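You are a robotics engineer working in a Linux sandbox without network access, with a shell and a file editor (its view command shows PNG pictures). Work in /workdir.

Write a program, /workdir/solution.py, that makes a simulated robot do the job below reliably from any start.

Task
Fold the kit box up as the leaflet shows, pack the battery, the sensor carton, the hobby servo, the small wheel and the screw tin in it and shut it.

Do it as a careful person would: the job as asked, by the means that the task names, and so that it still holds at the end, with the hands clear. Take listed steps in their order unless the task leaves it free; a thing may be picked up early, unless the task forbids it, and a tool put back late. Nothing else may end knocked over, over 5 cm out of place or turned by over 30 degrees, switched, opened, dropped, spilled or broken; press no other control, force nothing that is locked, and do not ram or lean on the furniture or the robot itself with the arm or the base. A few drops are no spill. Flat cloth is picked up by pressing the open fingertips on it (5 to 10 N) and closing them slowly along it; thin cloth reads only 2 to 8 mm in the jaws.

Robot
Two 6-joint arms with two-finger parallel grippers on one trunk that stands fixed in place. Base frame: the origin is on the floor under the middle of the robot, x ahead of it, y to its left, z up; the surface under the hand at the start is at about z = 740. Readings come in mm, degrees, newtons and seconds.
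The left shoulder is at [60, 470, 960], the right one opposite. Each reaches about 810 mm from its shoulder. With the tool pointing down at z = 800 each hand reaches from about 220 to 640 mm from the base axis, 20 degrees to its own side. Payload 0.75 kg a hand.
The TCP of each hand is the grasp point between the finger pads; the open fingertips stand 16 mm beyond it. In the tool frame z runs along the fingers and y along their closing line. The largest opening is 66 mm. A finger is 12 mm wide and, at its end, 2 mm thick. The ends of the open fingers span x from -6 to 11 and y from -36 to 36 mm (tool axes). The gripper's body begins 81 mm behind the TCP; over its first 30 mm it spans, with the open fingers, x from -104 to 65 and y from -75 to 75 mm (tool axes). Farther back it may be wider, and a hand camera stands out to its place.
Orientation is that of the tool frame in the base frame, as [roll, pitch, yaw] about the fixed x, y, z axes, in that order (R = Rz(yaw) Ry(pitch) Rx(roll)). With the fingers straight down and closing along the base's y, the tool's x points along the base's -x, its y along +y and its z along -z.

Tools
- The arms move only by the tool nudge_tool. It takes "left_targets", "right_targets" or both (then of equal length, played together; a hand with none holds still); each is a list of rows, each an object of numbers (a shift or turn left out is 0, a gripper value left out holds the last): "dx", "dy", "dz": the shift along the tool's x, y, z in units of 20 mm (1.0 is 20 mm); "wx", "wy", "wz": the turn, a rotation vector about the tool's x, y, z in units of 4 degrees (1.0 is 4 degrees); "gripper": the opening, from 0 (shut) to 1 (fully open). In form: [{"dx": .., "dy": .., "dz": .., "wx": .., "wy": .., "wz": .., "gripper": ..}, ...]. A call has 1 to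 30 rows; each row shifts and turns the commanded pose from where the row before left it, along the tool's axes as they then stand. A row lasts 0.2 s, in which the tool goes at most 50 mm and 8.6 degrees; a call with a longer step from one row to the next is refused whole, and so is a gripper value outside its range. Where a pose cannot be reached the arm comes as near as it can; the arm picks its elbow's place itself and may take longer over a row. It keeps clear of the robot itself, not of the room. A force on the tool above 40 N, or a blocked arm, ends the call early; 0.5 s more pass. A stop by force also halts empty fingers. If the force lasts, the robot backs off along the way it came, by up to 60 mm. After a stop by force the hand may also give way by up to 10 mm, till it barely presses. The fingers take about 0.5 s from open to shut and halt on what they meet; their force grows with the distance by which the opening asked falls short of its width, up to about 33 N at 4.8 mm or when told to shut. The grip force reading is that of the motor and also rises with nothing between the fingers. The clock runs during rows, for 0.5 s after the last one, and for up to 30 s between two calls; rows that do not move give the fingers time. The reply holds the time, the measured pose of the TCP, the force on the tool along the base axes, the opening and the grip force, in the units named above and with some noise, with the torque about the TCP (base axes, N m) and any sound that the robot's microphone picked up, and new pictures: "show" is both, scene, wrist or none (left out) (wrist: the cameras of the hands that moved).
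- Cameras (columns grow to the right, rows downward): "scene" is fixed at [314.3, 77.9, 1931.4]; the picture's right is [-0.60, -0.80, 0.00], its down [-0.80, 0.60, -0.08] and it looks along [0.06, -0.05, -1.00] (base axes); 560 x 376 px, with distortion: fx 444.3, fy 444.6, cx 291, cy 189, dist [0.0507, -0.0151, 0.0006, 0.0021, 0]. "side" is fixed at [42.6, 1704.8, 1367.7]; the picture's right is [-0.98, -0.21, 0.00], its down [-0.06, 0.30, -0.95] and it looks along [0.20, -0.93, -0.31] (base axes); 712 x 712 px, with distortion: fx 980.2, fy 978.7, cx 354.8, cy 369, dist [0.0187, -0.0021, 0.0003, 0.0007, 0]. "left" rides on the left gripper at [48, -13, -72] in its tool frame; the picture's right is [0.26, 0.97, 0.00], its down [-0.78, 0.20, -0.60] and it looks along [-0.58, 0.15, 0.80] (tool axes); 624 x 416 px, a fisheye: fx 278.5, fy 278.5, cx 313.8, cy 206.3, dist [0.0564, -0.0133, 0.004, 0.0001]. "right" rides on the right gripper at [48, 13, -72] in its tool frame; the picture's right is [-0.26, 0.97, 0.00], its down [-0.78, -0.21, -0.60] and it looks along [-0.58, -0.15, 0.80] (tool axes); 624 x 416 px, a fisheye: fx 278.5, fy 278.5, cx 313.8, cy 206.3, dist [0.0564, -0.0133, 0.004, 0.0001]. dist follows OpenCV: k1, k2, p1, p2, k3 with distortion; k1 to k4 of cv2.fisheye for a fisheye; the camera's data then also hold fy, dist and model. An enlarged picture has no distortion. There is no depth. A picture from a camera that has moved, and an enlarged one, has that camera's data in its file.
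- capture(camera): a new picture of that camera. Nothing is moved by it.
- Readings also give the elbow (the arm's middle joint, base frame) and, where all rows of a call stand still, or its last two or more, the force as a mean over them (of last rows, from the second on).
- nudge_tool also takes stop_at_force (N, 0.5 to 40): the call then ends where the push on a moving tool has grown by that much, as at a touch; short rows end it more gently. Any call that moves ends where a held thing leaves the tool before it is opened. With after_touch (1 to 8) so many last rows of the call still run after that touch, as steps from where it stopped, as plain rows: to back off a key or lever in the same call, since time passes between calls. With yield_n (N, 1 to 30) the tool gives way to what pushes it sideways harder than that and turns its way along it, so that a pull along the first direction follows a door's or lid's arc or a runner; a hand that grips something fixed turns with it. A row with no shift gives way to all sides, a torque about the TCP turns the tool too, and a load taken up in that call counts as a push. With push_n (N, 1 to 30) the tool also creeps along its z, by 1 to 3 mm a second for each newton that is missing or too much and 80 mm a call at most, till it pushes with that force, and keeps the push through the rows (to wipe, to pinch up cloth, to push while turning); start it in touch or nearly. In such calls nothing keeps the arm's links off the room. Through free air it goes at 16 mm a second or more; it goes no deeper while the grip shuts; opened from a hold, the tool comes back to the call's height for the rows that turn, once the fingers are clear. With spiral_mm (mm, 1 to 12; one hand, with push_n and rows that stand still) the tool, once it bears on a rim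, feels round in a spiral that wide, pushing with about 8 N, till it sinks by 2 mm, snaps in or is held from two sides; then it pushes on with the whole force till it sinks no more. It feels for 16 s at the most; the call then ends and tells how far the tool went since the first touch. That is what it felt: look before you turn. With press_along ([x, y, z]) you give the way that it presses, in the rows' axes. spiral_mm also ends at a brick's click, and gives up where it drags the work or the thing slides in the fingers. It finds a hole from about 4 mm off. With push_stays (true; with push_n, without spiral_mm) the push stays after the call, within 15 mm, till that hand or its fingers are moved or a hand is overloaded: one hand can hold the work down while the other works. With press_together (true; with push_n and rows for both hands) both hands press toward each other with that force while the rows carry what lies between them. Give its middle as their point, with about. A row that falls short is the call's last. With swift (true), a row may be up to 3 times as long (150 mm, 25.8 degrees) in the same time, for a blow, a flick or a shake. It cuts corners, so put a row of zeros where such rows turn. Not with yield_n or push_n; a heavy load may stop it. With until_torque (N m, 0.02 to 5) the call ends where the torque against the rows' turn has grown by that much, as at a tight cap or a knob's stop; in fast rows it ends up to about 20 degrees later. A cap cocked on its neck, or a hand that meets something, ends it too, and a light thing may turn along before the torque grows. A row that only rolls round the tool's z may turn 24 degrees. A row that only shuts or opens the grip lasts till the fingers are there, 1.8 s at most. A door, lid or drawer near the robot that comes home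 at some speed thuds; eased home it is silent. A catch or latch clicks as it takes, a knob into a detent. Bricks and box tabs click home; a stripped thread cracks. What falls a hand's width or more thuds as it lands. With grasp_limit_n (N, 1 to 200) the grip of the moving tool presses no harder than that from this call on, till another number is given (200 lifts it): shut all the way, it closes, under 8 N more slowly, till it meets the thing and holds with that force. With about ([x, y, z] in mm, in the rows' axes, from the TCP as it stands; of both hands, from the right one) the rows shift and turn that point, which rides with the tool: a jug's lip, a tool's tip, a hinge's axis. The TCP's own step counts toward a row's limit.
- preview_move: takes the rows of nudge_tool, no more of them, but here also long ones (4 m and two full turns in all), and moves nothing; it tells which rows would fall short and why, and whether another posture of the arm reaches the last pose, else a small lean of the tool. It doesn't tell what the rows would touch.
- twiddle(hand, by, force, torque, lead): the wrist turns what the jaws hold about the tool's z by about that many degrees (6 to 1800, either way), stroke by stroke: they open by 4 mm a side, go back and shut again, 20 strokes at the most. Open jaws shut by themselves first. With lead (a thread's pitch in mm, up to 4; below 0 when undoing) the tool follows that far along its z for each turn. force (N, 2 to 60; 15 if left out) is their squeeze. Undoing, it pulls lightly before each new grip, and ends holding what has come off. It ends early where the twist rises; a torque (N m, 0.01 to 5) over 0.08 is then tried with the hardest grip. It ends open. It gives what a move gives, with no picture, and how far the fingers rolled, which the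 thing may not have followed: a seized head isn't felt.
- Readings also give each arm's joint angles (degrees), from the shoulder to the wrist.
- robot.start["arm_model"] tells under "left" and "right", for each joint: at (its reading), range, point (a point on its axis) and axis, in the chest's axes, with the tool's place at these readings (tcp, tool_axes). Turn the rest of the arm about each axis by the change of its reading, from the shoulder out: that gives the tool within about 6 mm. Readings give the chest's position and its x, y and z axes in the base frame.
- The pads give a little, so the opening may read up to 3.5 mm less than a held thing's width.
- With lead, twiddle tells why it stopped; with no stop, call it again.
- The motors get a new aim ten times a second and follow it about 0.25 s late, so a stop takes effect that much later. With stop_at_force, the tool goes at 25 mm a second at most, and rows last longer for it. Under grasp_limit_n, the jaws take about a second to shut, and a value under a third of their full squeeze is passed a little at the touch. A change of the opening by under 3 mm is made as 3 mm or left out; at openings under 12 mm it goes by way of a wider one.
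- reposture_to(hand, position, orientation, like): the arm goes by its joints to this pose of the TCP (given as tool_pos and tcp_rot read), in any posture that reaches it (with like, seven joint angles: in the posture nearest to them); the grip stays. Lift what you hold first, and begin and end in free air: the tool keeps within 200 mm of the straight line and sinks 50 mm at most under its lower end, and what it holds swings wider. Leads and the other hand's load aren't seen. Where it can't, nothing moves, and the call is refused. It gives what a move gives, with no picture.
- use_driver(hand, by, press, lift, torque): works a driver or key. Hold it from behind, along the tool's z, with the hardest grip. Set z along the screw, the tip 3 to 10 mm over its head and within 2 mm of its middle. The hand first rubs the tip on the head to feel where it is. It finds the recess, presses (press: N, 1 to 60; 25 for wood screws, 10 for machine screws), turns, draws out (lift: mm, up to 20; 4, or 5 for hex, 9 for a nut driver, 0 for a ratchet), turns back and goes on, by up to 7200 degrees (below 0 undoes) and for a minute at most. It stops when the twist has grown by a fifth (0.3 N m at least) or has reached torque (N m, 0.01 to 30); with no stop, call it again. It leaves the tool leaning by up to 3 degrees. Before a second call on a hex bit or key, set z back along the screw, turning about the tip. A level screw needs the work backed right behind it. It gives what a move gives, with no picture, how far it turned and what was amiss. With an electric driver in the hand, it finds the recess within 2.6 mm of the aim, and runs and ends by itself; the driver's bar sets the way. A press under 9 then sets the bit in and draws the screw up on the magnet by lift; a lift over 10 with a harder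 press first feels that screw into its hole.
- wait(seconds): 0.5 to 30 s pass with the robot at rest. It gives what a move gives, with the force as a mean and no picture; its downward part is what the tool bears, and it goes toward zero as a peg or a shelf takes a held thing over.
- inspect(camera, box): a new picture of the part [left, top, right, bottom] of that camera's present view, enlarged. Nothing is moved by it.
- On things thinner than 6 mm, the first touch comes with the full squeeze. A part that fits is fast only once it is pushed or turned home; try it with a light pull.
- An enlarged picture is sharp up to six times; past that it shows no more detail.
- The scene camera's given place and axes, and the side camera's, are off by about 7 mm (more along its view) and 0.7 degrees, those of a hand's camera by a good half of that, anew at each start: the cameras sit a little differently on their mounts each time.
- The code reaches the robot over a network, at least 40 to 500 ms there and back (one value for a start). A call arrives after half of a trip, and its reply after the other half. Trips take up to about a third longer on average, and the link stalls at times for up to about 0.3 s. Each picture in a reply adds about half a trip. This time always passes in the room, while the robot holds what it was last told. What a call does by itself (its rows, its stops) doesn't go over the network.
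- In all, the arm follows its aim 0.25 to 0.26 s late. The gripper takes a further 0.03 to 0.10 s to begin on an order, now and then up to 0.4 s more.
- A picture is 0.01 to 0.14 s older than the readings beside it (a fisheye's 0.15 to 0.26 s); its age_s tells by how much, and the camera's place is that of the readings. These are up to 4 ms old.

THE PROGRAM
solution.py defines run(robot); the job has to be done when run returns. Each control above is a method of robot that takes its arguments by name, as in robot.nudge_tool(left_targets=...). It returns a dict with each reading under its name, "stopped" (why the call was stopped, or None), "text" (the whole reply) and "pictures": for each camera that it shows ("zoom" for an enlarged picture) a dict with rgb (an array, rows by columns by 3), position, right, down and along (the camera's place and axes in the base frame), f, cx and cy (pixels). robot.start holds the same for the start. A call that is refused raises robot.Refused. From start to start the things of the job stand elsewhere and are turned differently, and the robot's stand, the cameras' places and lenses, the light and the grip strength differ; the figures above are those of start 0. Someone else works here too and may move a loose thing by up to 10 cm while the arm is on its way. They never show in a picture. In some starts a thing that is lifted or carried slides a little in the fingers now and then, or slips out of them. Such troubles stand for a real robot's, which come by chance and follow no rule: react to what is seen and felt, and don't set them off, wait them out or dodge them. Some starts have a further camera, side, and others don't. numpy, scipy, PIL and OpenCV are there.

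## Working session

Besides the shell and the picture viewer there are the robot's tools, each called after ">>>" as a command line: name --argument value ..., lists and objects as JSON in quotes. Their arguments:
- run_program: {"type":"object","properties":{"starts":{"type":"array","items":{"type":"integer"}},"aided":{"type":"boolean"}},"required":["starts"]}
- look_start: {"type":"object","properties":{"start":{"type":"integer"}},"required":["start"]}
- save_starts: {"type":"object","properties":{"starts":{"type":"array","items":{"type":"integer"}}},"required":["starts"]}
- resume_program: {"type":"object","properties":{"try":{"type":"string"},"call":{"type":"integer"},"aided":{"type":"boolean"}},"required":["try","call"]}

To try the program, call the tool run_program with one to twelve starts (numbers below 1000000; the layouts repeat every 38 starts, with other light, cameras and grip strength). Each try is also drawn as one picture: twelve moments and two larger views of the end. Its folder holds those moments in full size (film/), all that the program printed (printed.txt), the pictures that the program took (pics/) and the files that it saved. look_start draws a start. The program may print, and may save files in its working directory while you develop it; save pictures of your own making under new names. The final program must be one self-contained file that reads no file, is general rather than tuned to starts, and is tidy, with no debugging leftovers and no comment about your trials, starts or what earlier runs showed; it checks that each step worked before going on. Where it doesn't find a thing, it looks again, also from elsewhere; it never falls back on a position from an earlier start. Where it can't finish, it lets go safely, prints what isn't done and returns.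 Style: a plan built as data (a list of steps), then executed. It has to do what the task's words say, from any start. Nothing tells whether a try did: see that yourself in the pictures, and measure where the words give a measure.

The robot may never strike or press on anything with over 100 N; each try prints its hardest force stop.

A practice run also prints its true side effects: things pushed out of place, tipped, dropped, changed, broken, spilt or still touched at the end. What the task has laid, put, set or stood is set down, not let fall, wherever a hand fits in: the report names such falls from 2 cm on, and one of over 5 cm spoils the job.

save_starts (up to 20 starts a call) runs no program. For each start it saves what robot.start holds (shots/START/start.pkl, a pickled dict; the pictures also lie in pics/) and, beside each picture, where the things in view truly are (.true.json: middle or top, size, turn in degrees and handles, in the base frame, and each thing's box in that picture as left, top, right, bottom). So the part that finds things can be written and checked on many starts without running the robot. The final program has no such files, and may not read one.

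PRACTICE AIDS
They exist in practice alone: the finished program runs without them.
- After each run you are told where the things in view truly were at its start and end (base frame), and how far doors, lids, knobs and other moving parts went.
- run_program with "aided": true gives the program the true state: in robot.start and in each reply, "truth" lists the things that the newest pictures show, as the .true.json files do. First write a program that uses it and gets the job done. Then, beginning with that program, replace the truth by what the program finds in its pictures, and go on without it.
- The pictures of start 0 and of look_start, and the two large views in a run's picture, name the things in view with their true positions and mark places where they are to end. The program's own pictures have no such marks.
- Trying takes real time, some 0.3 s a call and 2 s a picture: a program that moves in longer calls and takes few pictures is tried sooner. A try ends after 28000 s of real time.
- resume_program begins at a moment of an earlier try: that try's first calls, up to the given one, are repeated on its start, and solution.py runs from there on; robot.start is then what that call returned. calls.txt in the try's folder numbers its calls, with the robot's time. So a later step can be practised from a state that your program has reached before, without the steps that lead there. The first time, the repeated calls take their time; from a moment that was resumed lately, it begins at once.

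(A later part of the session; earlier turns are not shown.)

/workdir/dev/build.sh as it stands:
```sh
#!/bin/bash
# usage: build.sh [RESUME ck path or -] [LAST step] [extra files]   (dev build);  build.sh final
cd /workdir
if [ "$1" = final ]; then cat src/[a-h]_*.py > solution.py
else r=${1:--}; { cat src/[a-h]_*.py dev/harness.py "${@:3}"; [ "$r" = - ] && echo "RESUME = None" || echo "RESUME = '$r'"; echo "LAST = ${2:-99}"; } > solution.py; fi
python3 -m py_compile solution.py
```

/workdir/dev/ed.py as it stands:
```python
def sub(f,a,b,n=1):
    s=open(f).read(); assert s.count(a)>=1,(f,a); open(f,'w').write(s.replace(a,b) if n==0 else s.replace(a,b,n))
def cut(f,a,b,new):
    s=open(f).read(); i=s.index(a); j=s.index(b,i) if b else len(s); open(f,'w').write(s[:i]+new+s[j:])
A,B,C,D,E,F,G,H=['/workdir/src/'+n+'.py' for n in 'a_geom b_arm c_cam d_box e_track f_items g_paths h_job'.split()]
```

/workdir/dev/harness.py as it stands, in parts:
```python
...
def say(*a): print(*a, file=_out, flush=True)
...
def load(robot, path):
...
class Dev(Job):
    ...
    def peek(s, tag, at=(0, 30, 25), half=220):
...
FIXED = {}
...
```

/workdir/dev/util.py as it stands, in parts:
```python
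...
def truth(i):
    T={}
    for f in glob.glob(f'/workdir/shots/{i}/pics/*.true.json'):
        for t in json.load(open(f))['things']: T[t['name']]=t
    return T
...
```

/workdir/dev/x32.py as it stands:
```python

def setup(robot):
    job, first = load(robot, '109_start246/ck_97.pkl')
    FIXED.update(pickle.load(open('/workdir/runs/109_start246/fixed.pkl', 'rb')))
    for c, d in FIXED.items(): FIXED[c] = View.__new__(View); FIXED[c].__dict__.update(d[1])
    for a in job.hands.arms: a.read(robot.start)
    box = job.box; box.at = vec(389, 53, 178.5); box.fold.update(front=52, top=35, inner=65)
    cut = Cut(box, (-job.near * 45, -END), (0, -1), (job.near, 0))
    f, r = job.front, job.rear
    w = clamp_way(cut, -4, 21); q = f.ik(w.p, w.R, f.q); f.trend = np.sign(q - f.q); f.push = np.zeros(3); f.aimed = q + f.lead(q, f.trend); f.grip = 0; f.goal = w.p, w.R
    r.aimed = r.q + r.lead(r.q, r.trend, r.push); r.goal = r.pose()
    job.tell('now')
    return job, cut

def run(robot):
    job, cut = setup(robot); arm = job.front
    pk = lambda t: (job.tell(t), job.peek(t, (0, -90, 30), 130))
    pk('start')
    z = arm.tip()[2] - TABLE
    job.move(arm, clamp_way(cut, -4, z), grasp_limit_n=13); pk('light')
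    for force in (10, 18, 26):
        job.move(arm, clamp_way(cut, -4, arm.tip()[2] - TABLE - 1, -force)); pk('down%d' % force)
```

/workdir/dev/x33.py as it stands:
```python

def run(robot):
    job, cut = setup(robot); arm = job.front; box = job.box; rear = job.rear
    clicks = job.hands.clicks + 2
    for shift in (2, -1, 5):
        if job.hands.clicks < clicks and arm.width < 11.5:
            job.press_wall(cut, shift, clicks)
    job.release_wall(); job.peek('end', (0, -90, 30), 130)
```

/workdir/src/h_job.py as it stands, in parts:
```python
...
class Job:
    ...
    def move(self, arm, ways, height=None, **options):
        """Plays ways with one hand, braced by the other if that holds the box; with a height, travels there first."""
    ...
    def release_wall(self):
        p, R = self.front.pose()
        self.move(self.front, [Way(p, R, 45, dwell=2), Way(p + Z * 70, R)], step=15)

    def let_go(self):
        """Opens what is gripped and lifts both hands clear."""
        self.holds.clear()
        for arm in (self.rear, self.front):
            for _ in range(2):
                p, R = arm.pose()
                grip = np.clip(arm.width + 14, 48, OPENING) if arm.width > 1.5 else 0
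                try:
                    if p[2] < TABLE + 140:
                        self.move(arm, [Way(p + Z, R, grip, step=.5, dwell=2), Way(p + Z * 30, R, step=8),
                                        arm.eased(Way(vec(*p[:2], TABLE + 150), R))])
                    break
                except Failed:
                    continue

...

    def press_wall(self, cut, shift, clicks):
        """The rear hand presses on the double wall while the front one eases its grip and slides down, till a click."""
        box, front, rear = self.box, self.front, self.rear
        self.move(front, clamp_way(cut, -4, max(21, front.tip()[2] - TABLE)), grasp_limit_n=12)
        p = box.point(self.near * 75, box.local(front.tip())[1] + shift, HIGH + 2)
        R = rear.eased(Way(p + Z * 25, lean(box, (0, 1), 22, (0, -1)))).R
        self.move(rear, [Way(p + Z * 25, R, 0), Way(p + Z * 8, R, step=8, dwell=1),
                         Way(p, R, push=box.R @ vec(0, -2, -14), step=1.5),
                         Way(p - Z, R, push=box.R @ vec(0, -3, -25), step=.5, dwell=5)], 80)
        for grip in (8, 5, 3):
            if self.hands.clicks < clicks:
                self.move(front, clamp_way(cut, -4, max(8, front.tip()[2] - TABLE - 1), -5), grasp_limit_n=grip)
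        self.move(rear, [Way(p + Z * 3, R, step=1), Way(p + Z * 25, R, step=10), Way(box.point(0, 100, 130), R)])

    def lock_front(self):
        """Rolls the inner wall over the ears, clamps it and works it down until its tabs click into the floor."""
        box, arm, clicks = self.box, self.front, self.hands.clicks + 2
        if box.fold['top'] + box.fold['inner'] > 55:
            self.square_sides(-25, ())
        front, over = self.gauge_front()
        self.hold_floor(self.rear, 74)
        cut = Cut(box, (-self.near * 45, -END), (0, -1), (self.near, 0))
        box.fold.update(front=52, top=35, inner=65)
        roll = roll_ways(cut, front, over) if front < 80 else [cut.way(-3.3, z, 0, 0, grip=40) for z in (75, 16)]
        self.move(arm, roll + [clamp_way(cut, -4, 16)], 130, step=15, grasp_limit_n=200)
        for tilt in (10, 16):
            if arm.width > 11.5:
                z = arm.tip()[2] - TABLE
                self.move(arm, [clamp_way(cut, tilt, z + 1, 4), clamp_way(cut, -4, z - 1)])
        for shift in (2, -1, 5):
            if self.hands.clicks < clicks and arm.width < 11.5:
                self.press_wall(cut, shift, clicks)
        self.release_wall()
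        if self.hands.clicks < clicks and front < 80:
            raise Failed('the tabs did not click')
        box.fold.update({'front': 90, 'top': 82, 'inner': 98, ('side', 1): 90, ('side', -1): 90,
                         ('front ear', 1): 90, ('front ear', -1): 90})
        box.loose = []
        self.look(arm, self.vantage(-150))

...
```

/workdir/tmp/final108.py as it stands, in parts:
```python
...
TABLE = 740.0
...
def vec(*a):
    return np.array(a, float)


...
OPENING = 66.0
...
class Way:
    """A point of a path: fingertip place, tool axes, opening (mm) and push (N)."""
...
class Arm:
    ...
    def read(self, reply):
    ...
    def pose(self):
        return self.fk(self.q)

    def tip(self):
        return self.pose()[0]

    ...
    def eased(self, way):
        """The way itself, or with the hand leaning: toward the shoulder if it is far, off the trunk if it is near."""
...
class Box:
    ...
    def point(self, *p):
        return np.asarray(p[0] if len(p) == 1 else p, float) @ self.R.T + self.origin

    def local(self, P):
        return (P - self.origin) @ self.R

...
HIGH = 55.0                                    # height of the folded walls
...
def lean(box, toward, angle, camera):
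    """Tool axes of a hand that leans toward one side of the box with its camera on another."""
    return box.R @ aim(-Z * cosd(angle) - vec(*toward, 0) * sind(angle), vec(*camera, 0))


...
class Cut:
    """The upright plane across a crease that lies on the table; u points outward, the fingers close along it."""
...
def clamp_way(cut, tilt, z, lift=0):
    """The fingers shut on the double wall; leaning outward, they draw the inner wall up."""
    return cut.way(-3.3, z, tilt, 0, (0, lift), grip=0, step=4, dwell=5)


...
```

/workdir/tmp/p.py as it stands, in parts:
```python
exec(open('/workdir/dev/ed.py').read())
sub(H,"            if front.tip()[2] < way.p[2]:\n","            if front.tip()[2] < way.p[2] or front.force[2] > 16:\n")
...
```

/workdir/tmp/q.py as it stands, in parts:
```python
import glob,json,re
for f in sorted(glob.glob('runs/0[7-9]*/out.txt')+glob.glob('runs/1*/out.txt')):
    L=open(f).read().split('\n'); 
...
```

View /workdir/tmp/a.png

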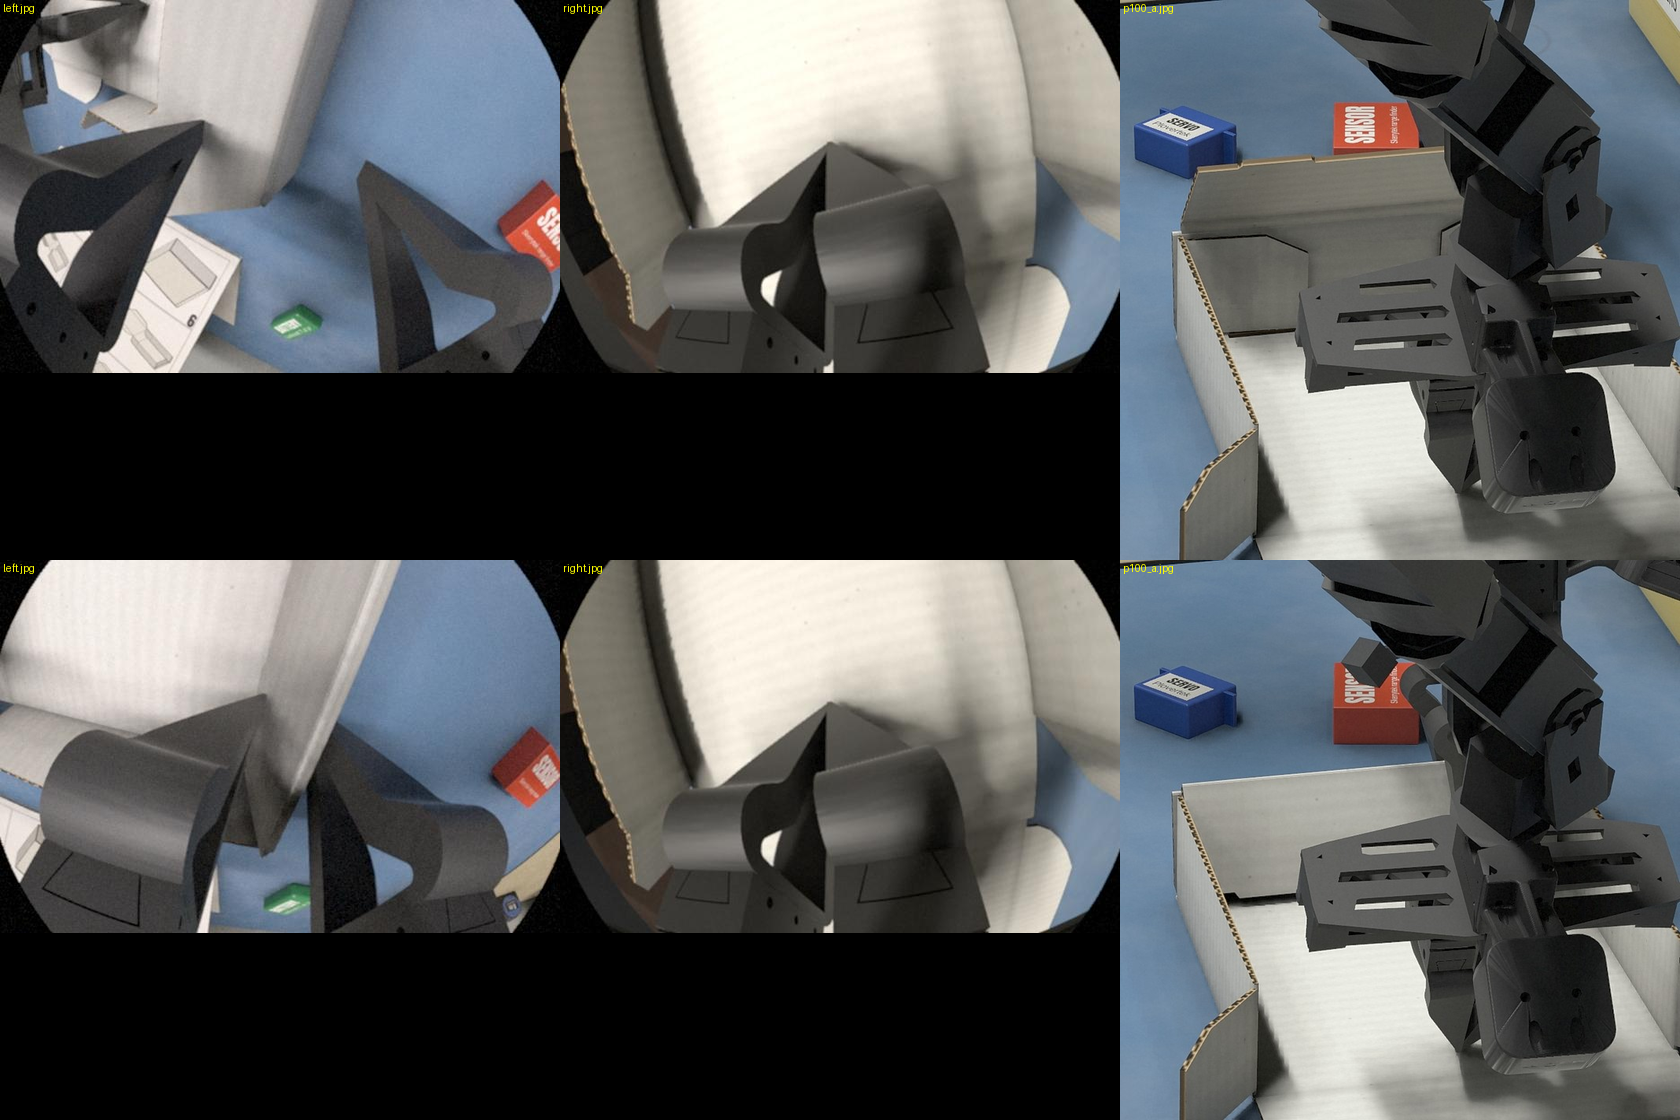

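```bash
cd /workdir; for f in runs/07[3-9]*/out.txt runs/0[89]*/out.txt runs/10*/out.txt; do awk -v f=$f '/== [0-9]+ fold down/{p=1;next} /^[0-9]+ == /{p=0} p&&/STOP/{s=s" STOP:"$7} p&&/miss/{n++; if(n==1){match($0,/w[0-9]+ \|/); w=substr($0,RSTART,RLENGTH); match($0,/w[0-9]+$/); w=w substr($0,RSTART,RLENGTH)}} END{if(n)print n, w, s, f}' $f; done | sed 's/runs\///; s/\/out.txt//; s/ |w0//; s/w0 |//' | sort | awk '{k=$1" "$2" "($3 ~ /STOP/ ? "STOP":""); c[k]++; e[k]=e[k]" "$NF} END{for(k in c) print c[k], k, substr(e[k],1,90)}' | sort -k2
```

```text
44 1 w20   073_start15 073_start16 073_start27 073_start3 074_start1 074_start25 074_start27 074_sta
3 1 w21   080_start28 085_start129 106_start230
1 2 w20   073_start1
4 3 w20   076_start40 080_start22 083_start35 083_start92
9 3 w21   076_start43 076_start45 080_start23 080_start24 080_start26 083_start76 083_start79 106_s
1 3 w8   076_start8
1 6 w11   073_start25
1 7 w9   076_start14
```

```bash
cd /workdir; grep -n "" runs/108_start240/calls.txt | sed -n 118,200p | cut -d: -f2 | tr '\n' ';' | sed 's/ s nudge_tool//g'
```

```text
118 414.4;119 419.1;120 423.4;121 431.2;122 438.1;123 439.9;124 444.0;125 448.2;126 453.2;127 457.5;128 465.4;129 472.3;130 473.7;131 475.7;132 482.2;133 486.9;134 488.9;135 494.6;136 499.1;137 501.1;138 506.8;139 513.7;140 519.8;141 522.2;142 524.8;143 527.5;144 530.0 s reposture_to;145 531.9 s reposture_to;146 532.2 s capture;147 539.6;148 541.6;149 545.8;150 551.6;151 558.7;152 564.6;153 566.6;154 573.1;155 577.4;156 579.4;157 585.1;158 589.4;159 591.4;160 596.9;161 602.1;162 604.5;163 607.2;164 609.9;165 612.4 s reposture_to;166 614.3 s reposture_to;167 614.6 s capture;168 621.9;169 623.6;170 627.8;171 639.3;172 644.8;173 646.8;174 653.3;175 658.0;176 660.4;177 664.9;178 671.9;179 679.3;180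 682.1;181 689.1;182 694.9 s wait;183 697.3;184 699.0;185 701.0;186 705.1;187 708.1;188 711.2;189 713.9;190 716.0;191 723.3;192 729.1 s wait;193 731.7;194 733.4;195 735.4;196 739.6;197 742.6;198 746.7;199 749.4;200 751.2;
```

```bash
cd /workdir; python3 - <<'EOF'
exec(open('/workdir/dev/ed.py').read())
cut(H, "    def press_wall(self, cut, shift, clicks):", "    def lock_front(self):", '''    def press_wall(self, cut, shift, clicks):
        """The rear hand presses on the double wall while the front one eases its grip and slides down, till a click."""
        box, front, rear = self.box, self.front, self.rear
        self.move(front, clamp_way(cut, -4, front.tip()[2] - TABLE), grasp_limit_n=12)
        p = box.point(self.near * 75, box.local(front.tip())[1] + shift, HIGH + 2)
        R = rear.eased(Way(p + Z * 25, lean(box, (0, 1), 22, (0, -1)))).R
        self.move(rear, [Way(p + Z * 25, R, 0), Way(p + Z * 8, R, step=8, dwell=1),
                         Way(p, R, push=box.R @ vec(0, -2, -14), step=1.5),
                         Way(p - Z, R, push=box.R @ vec(0, -3, -22), step=.5, dwell=3)], 80)
        force = 26
        for grip in (8, 5, 4, 3):
            if self.hands.clicks < clicks and rear.force[2] > 12:
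                self.move(rear, Way(*rear.pose(), push=box.R @ vec(0, -3, -force), dwell=2))
                self.move(front, clamp_way(cut, -4, max(8, front.tip()[2] - TABLE - 1), -3), grasp_limit_n=grip)
                force += np.clip(31 - rear.force[2], -3, 3)
        if self.hands.clicks < clicks:
            self.move(front, clamp_way(cut, -4, 25, 3))
        self.move(rear, [Way(p + Z * 3, R, step=1), Way(p + Z * 25, R, step=10), Way(box.point(0, 100, 130), R)])

''')
sub(H, "for shift in (2, -1, 5):", "for shift in (1, 3, -1):")
sub(H, "grip = np.clip(arm.width + 14, 48, OPENING) if arm.width > 1.5 else 0", "grip = min(OPENING, arm.width + 14) if arm.width > 25 else OPENING * (arm.width > 1.5)")
sub(H, "[Way(p, R, 45, dwell=2), Way(p + Z * 70, R)]", "[Way(p, R, OPENING, dwell=3), Way(p + Z * 70, R)]")
EOF
sed -i 's/(2, -1, 5)/(1, 3, -1)/' dev/x33.py
dev/build.sh - 9 dev/x32.py dev/x33.py
```

```text
(no output)
```

>>> resume_program --try "108_start246" --call 87 --aided true

```text
start 246: the program ran to its end; ended at 324 s after 9 calls; force stops 0; side effects: none; picture: runs/118_start246/film.png
truly, at the start (base frame, mm): kit box middle [379.0, 17.0, 741.0], turned 164.0 degrees; battery middle [686.0, 201.0, 749.0], turned 162.0 degrees; kit box inside top [378.0, 16.0, 743.0], turned 164.0 degrees; sensor carton middle [447.0, 329.0, 750.0], turned 76.0 degrees; hobby servo middle [354.0, 357.0, 750.0], turned -56.0 degrees; small wheel middle [413.0, -456.0, 750.0], turned -141.0 degrees; screw tin middle [250.0, -398.0, 750.0], turned 13.0 degrees; kit box lid middle [314.0, -215.0, 741.0], turned to 0.0 degrees (shut 90.0, open 0.0); kit box left lid wing middle [417.0, -247.0, 741.0], turned to 0.0 degrees (shut 90.0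, open 0.0); kit box back wall middle [346.0, -101.0, 741.0], turned to -0.0 degrees (shut 90.0, open 0.0); kit box left back ear middle [459.0, -132.0, 741.0], turned to 0.0 degrees (shut 90.0, open 0.0); kit box inner wall middle [428.0, 193.0, 741.0], turned to -0.0 degrees (shut 90.0, open 0.0); kit box wall top middle [420.0, 165.0, 741.0], turned to -0.0 degrees (shut 90.0, open 0.0); kit box right front ear middle [298.0, 167.0, 741.0], turned to -0.0 degrees (shut 90.0, open 0.0); kit box front wall middle [412.0, 136.0, 741.0], turned to -0.0 degrees (shut 90.0, open 0.0); kit box right lid wing middle [209.0, -189.0, 741.0], turned to 0.0 degrees (shut 90.0, open 0.0)
truly, at the end (base frame, mm): kit box middle [393.0, 49.0, 741.0], turned 177.0 degrees; battery middle [686.0, 201.0, 749.0], turned 162.0 degrees; kit box inside top [393.0, 48.0, 743.0], turned 177.0 degrees; sensor carton middle [447.0, 329.0, 750.0], turned 76.0 degrees; hobby servo middle [354.0, 357.0, 750.0], turned -56.0 degrees; small wheel middle [413.0, -456.0, 750.0], turned -141.0 degrees; screw tin middle [250.0, -398.0, 750.0], turned 13.0 degrees; kit box left front ear middle [460.0, 140.0, 768.0], turned to 89.6 degrees (shut 90.0, open 0.0); kit box wall top middle [397.0, 143.0, 795.0], turned to 88.6 degrees (shut 90.0, open 0.0); kit box inner wall middle [397.0, 139.0, 769.0], turned to 90.6 degrees (shut 90.0, open 0.0); kit box front wall middle [398.0, 146.0, 768.0], turned to 89.5 degrees (shut 90.0, open 0.0); kit box left side middle [484.0, 45.0, 768.0], turned to 89.7 degrees (shut 90.0, open 0.0); kit box back wall middle [387.0, -74.0, 741.0], turned to 0.0 degrees (shut 90.0, open 0.0); kit box left back ear middle [499.0, -71.0, 768.0], turned to -41.7 degrees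 (shut 90.0, open 0.0); kit box right back ear middle [278.0, -61.0, 768.0], turned to -39.3 degrees (shut 90.0, open 0.0); kit box right side middle [302.0, 54.0, 768.0], turned to 91.4 degrees (shut 90.0, open 0.0)
truly, parts that move: kit box lid turns from 90 (shut) to 0 (open) degrees: 0 at the start, -0.1 to 0 on the way, -0 at the end; kit box left lid wing turns from 90 (shut) to 0 (open) degrees: 0 at the start, 0 to 0 on the way, 0 at the end; kit box back wall turns from 90 (shut) to 0 (open) degrees: -0 at the start, -0.8 to 0.1 on the way, 0 at the end; kit box left back ear turns from 90 (shut) to 0 (open) degrees: 0 at the start, -41.7 to 0 on the way, -41.7 at the end; kit box inner wall turns from 90 (shut) to 0 (open) degrees: -0 at the start, -0 to 122.4 on the way, 90.6 at the end; kit box wall top turns from 90 (shut) to 0 (open) degrees: -0 at the start, -0 to 90.1 on the way, 88.6 at the end; kit box right front ear turns from 90 (shut) to 0 (open) degrees: -0 at the start, -0 to -0 on the way, -0 at the end; kit box front wall turns from 90 (shut) to 0 (open) degrees: -0 at the start, -0 to 90.6 on the way, 89.5 at the end
```

```bash
cd /workdir; cp tmp/final108.py solution.py; cat runs/118_start246/out.txt | cut -c1-200
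```

```text
97    now l [-48 -91  21] F[ 5 -4 10] w8 | r [ 3 73  2] F[-3 -4 14] w0
98    miss [-2.8  2.3 -0.3] l [-48 -91  20] F[ 3 -3  8] w9 | r [ 3 73  2] F[-2 -3 15] w0
99    miss [ 3.   1.9 -3.2] l [-48 -91  20] F[ 1 -1 10] w9 | r [ 78 -88  53] F[ 1  6 20] w0
100    miss [-0.   0.  -0.5] l [-48 -91  20] F[ 1 -1  7] w9 | r [ 78 -88  52] F[ 0  4 25] w0
101    miss [-3.5  1.9 -0.4] l [-48 -91  18] F[ 2 -2 10] w9 | r [ 78 -88  52] F[-1  2 26] w0
102 !! {'heard': 'click, click'}
102    miss [-0.2  0.4 -1.1] l [-49 -91  17] F[ 1 -1  8] w10 | r [ 78 -88  50] F[-1  1 28] w0
103    miss [-3.7  2.3 -1.7] l [-49 -91  14] F[1 0 8] w10 | r [ 78 -87  50] F[-1  2 25] w0
106   peek end front=90 top=89 inner=91 Rs=91 Rbe=-39 Ls=90 Lfe=90 Lbe=-42
```

```bash
cd /workdir; python3 - <<'EOF'
s=open('dev/x32.py').read()
s=s.replace("def setup(robot):\n    job, first = load(robot, '109_start246/ck_97.pkl')\n    FIXED.update(pickle.load(open('/workdir/runs/109_start246/fixed.pkl', 'rb')))",
"def setup(robot):\n    late = robot.start['clock'] > 400\n    job, first = load(robot, '109_start240/ck_124.pkl' if late else '109_start246/ck_97.pkl')\n    FIXED.update(pickle.load(open('/workdir/runs/109_start%d/fixed.pkl' % (240 if late else 246), 'rb')))")
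s=s.replace("box.at = vec(389, 53, 178.5); ", "box.at = vec(389, 53, 178.5); ").replace("    cut = Cut(", "    if late:\n        job.hands.robot.capture(camera='right'); t = job.hands.robot.truth['kit box']; box.at = vec(t['centre'][0] + 2, t['centre'][1] + 2, t['yaw']); job.peek('start', (0, -90, 30), 130)\n    cut = Cut(")
s=s.replace("clamp_way(cut, -4, 21)", "clamp_way(cut, -4, 16 if late else 21)")
open('dev/x32.py','w').write(s)
EOF
dev/build.sh - 9 dev/x32.py dev/x33.py
```

```text
(no output)
```

>>> resume_program --try "108_start240" --call 130 --aided true

```text
start 240: the program ran to its end; ended at 502 s after 13 calls; force stops 0; side effects: none; picture: runs/119_start240/film.png
truly, at the start (base frame, mm): kit box middle [378.0, 51.0, 741.0], turned 166.0 degrees; battery middle [474.0, 415.0, 749.0], turned -39.0 degrees; kit box inside top [378.0, 50.0, 743.0], turned 166.0 degrees; sensor carton middle [383.0, 354.0, 750.0], turned -129.0 degrees; hobby servo middle [237.0, 262.0, 750.0], turned -115.0 degrees; small wheel middle [294.0, -408.0, 750.0], turned -84.0 degrees; screw tin middle [537.0, -495.0, 750.0], turned -31.0 degrees; kit box back wall middle [349.0, -68.0, 741.0], turned to -0.0 degrees (shut 90.0, open 0.0); kit box lid middle [320.0, -183.0, 741.0], turned to 0.0 degrees (shut 90.0, open 0.0); kit box right back ear middle [234.0, -39.0, 741.0], turned to 0.0 degrees (shut 90.0, open 0.0); kit box left back ear middle [463.0, -96.0, 741.0], turned to 0.0 degrees (shut 90.0, open 0.0); kit box right lid wing middle [214.0, -160.0, 741.0], turned to 0.0 degrees (shut 90.0, open 0.0); kit box left lid wing middle [424.0, -212.0, 741.0], turned to 0.0 degrees (shut 90.0, open 0.0); kit box right front ear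 middle [294.0, 199.0, 741.0], turned to -0.0 degrees (shut 90.0, open 0.0); kit box right side middle [264.0, 80.0, 741.0], turned to 0.0 degrees (shut 90.0, open 0.0); kit box lid flap middle [292.0, -293.0, 741.0], turned to 0.0 degrees (shut 90.0, open 0.0)
truly, at the end (base frame, mm): kit box middle [363.0, 51.0, 741.0], turned 180.0 degrees; battery middle [474.0, 415.0, 749.0], turned -39.0 degrees; kit box inside top [363.0, 49.0, 743.0], turned 180.0 degrees; sensor carton middle [383.0, 354.0, 750.0], turned -129.0 degrees; hobby servo middle [318.0, 408.0, 750.0], turned -114.0 degrees; small wheel middle [294.0, -408.0, 750.0], turned -84.0 degrees; screw tin middle [537.0, -495.0, 750.0], turned -31.0 degrees; kit box wall top middle [363.0, 144.0, 795.0], turned to 78.9 degrees (shut 90.0, open 0.0); kit box left front ear middle [425.0, 144.0, 767.0], turned to 89.6 degrees (shut 90.0, open 0.0); kit box inner wall middle [363.0, 140.0, 770.0], turned to 100.2 degrees (shut 90.0, open 0.0); kit box front wall middle [363.0, 147.0, 768.0], turned to 89.6 degrees (shut 90.0, open 0.0); kit box left side middle [454.0, 50.0, 768.0], turned to 91.4 degrees (shut 90.0, open 0.0); kit box right front ear middle [301.0, 144.0, 767.0], turned to 89.6 degrees (shut 90.0, open 0.0); kit box back wall middle [363.0, -73.0, 742.0], turned to 0.0 degrees (shut 90.0, open 0.0); kit box right back ear middle [253.0, -65.0, 768.0], turned to -40.3 degrees (shut 90.0, open 0.0); kit box left back ear middle [473.0, -65.0, 768.0], turned to -41.0 degrees (shut 90.0, open 0.0)
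truly, parts that move: kit box back wall turns from 90 (shut) to 0 (open) degrees: -0 at the start, -0.1 to 0.4 on the way, 0 at the end; kit box lid turns from 90 (shut) to 0 (open) degrees: 0 at the start, -0.2 to 0.1 on the way, -0.2 at the end; kit box right back ear turns from 90 (shut) to 0 (open) degrees: 0 at the start, -73.3 to 0.1 on the way, -40.3 at the end; kit box left back ear turns from 90 (shut) to 0 (open) degrees: 0 at the start, -75.2 to 0.1 on the way, -41 at the end; kit box right lid wing turns from 90 (shut) to 0 (open) degrees: 0 at the start, 0 to 0.2 on the way, 0.1 at the end; kit box left lid wing turns from 90 (shut) to 0 (open) degrees: 0 at the start, 0 to 0.2 on the way, 0.2 at the end; kit box right front ear turns from 90 (shut) to 0 (open) degrees: -0 at the start, -73.4 to 150.2 on the way, 89.6 at the end; kit box right side turns from 90 (shut) to 0 (open) degrees: 0 at the start, 0 to 159.4 on the way, 91.4 at the end
```

```bash
cd /workdir; cp tmp/final108.py solution.py; cat runs/119_start240/out.txt | cut -c1-200
```

```text
126   peek start front=90 top=71 inner=109 Rfe=90 Rbe=-40 Ls=91 Lfe=90 Lbe=-41
126    now l [-47 -93  23] F[ 4 -4  5] w9 | r [ 1 73  1] F[-1 -2 23] w0
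127    miss [-1.7 -0.1  0.8] l [-47 -93  24] F[ 0  0 -2] w9 | r [ 1 73  2] F[ 0 -1 25] w0
128    miss [ 3.3  3.7 -4.8] l [-47 -94  24] F[ 0 -1 -2] w9 | r [ 78 -89  51] F[ 0  4 22] w0
129    miss [-0.1  0.2 -0.1] l [-47 -95  24] F[ 1 -1 -2] w9 | r [ 78 -89  51] F[-2  0 28] w0
130    miss [-1.5 -1.6  0.7] l [-47 -95  24] F[-1  0 -1] w9 | r [ 78 -88  51] F[-2 -1 28] w0
131    miss [-0.1  0.2 -0.3] l [-47 -95  23] F[-1  0 -3] w9 | r [ 78 -88  51] F[-3 -2 31] w0
132    miss [-1.6 -2.   0.7] l [-47 -95  23] F[-1  0 -1] w9 | r [ 78 -88  50] F[-3 -2 30] w0
133 !! {'heard': 'click, click'}
133    miss [-0.   0.1 -0.1] l [-47 -95  23] F[ 0 -1 -1] w9 | r [ 78 -88  50] F[-3 -2 33] w0
134    miss [-1.4 -2.2  1. ] l [-46 -96  23] F[-1  0  1] w9 | r [ 78 -88  50] F[-3 -2 32] w0
137   peek end front=90 top=79 inner=100 Rfe=90 Rbe=-40 Ls=91 Lfe=90 Lbe=-41
```

```bash
cd /workdir; cat > dev/x34.py <<'EOF'

def run(robot):
    job, cut = setup(robot); front = job.front; box = job.box; rear = job.rear; self = job; shift = 1
    pk = lambda t: job.peek(t, (0, -90, 30), 130)
    self.move(front, clamp_way(cut, -4, front.tip()[2] - TABLE), grasp_limit_n=12)
    p = box.point(self.near * 75, box.local(front.tip())[1] + shift, HIGH + 2)
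    R = rear.eased(Way(p + Z * 25, lean(box, (0, 1), 22, (0, -1)))).R
    self.move(rear, [Way(p + Z * 25, R, 0), Way(p + Z * 8, R, step=8, dwell=1),
                     Way(p, R, push=box.R @ vec(0, -2, -14), step=1.5),
                     Way(p - Z, R, push=box.R @ vec(0, -3, -22), step=.5, dwell=3)], 80)
    pk('a')
    for grip in (7, 4, 2, 1):
        self.move(front, clamp_way(cut, -4, max(8, front.tip()[2] - TABLE - 1), -5), grasp_limit_n=grip); say('   w', front.width); pk('g')
EOF
dev/build.sh - 9 dev/x32.py dev/x34.py
```

```text
(no output)
```

>>> resume_program --try "108_start240" --call 130 --aided true

```text
start 240: the program ran to its end; ended at 494 s after 13 calls; force stops 0; side effects: kit box front is still touched; kit box roll is still touched; kit box inner is still touched; picture: runs/120_start240/film.png
truly, at the start (base frame, mm): kit box middle [378.0, 51.0, 741.0], turned 166.0 degrees; battery middle [474.0, 415.0, 749.0], turned -39.0 degrees; kit box inside top [378.0, 50.0, 743.0], turned 166.0 degrees; sensor carton middle [383.0, 354.0, 750.0], turned -129.0 degrees; hobby servo middle [237.0, 262.0, 750.0], turned -115.0 degrees; small wheel middle [294.0, -408.0, 750.0], turned -84.0 degrees; screw tin middle [537.0, -495.0, 750.0], turned -31.0 degrees; kit box back wall middle [349.0, -68.0, 741.0], turned to -0.0 degrees (shut 90.0, open 0.0); kit box lid middle [320.0, -183.0, 741.0], turned to 0.0 degrees (shut 90.0, open 0.0); kit box right back ear middle [234.0, -39.0, 741.0], turned to 0.0 degrees (shut 90.0, open 0.0); kit box left back ear middle [463.0, -96.0, 741.0], turned to 0.0 degrees (shut 90.0, open 0.0); kit box right lid wing middle [214.0, -160.0, 741.0], turned to 0.0 degrees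 (shut 90.0, open 0.0); kit box left lid wing middle [424.0, -212.0, 741.0], turned to 0.0 degrees (shut 90.0, open 0.0); kit box right front ear middle [294.0, 199.0, 741.0], turned to -0.0 degrees (shut 90.0, open 0.0); kit box right side middle [264.0, 80.0, 741.0], turned to 0.0 degrees (shut 90.0, open 0.0); kit box lid flap middle [292.0, -293.0, 741.0], turned to 0.0 degrees (shut 90.0, open 0.0)
truly, at the end (base frame, mm): kit box middle [363.0, 51.0, 742.0], turned -180.0 degrees; battery middle [474.0, 415.0, 749.0], turned -39.0 degrees; kit box inside top [363.0, 49.0, 743.0], turned -180.0 degrees; sensor carton middle [383.0, 354.0, 750.0], turned -129.0 degrees; hobby servo middle [318.0, 408.0, 750.0], turned -114.0 degrees; small wheel middle [294.0, -408.0, 750.0], turned -84.0 degrees; screw tin middle [537.0, -495.0, 750.0], turned -31.0 degrees; kit box inner wall middle [363.0, 141.0, 770.0], turned to 106.5 degrees (shut 90.0, open 0.0); kit box front wall middle [363.0, 148.0, 768.0], turned to 90.0 degrees (shut 90.0, open 0.0); kit box wall top middle [363.0, 144.0, 795.0], turned to 73.7 degrees (shut 90.0, open 0.0); kit box right side middle [272.0, 51.0, 768.0], turned to 91.4 degrees (shut 90.0, open 0.0); kit box left side middle [454.0, 51.0, 768.0], turned to 91.4 degrees (shut 90.0, open 0.0); kit box right back ear middle [254.0, -65.0, 769.0], turned to -40.3 degrees (shut 90.0, open 0.0); kit box left back ear middle [474.0, -64.0, 769.0], turned to -41.0 degrees (shut 90.0, open 0.0); kit box back wall middle [364.0, -72.0, 742.0], turned to -0.1 degrees (shut 90.0, open 0.0); kit box right lid wing middle [256.0, -194.0, 742.0], turned to 0.2 degrees (shut 90.0, open 0.0)
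truly, parts that move: kit box back wall turns from 90 (shut) to 0 (open) degrees: -0 at the start, -0.6 to 0.4 on the way, -0.1 at the end; kit box lid turns from 90 (shut) to 0 (open) degrees: 0 at the start, 0 to 0 on the way, 0 at the end; kit box right back ear turns from 90 (shut) to 0 (open) degrees: 0 at the start, -40.3 to 0 on the way, -40.3 at the end; kit box left back ear turns from 90 (shut) to 0 (open) degrees: 0 at the start, -41 to 0 on the way, -41 at the end; kit box right lid wing turns from 90 (shut) to 0 (open) degrees: 0 at the start, 0 to 0.2 on the way, 0.2 at the end; kit box left lid wing turns from 90 (shut) to 0 (open) degrees: 0 at the start, 0 to 0 on the way, 0 at the end; kit box right front ear turns from 90 (shut) to 0 (open) degrees: -0 at the start, -0 to 89.9 on the way, 89.6 at the end; kit box right side turns from 90 (shut) to 0 (open) degrees: 0 at the start, 0 to 91.4 on the way, 91.4 at the end
```

```bash
cd /workdir; cp tmp/final108.py solution.py; cat runs/120_start240/out.txt | cut -c1-200
```

```text
126   peek start front=90 top=71 inner=109 Rs=91 Rfe=90 Rbe=-40 Ls=91 Lbe=-41
126    now l [-47 -93  23] F[ 4 -4  5] w9 | r [ 1 73  1] F[-1 -2 23] w0
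127    miss [-1.7  0.1  0.7] l [-47 -93  24] F[ 0  0 -2] w9 | r [ 1 73  2] F[-1 -1 25] w0
128    miss [ 3.2  3.5 -4.8] l [-47 -95  24] F[ 0 -1 -2] w9 | r [ 78 -89  51] F[ 0  4 21] w0
129   peek a front=90 top=72 inner=108 back=-1 Rs=91 Rfe=90 Rbe=-40 Ls=91 Lbe=-41
130    miss [-1.8 -2.   0.7] l [-47 -95  24] F[-1  0  0] w9 | r [ 78 -89  51] F[ 1  7 21] w0
   w 8.7
131   peek g front=90 top=73 inner=108 Rs=91 Rfe=90 Rbe=-40 Ls=91 Lbe=-41
132    miss [-1.8 -2.6  0.2] l [-47 -96  23] F[ 0 -1  0] w9 | r [ 78 -89  51] F[ 1  6 20] w0
   w 8.7
133   peek g front=90 top=73 inner=107 Rs=91 Rfe=90 Rbe=-40 Ls=91 Lbe=-41
134    miss [-1.8 -2.7  0.9] l [-47 -96  23] F[ 0 -1  2] w9 | r [ 78 -89  51] F[ 1  6 20] w0
   w 8.7
135   peek g front=90 top=73 inner=107 Rs=91 Rfe=90 Rbe=-40 Ls=91 Lbe=-41
136    miss [-1.8 -2.7  0.9] l [-47 -96  23] F[-1  0  4] w9 | r [ 78 -89  51] F[ 1  5 21] w0
   w 8.7
137   peek g front=90 top=74 inner=107 Rs=91 Rfe=90 Rbe=-40 Ls=91 Lbe=-41
```

```bash
cd /workdir; python3 - <<'EOF'
exec(open('/workdir/dev/ed.py').read())
sub(H, "force += np.clip(31 - rear.force[2], -3, 3)", "force += np.clip(34 - rear.force[2], -3, 3)")
sub(H, "max(8, front.tip()[2] - TABLE - 1), -3), grasp_limit_n=grip)", "max(8, front.tip()[2] - TABLE - 1), -5), grasp_limit_n=grip)")
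EOF
dev/build.sh - 99
```

```text
(no output)
```

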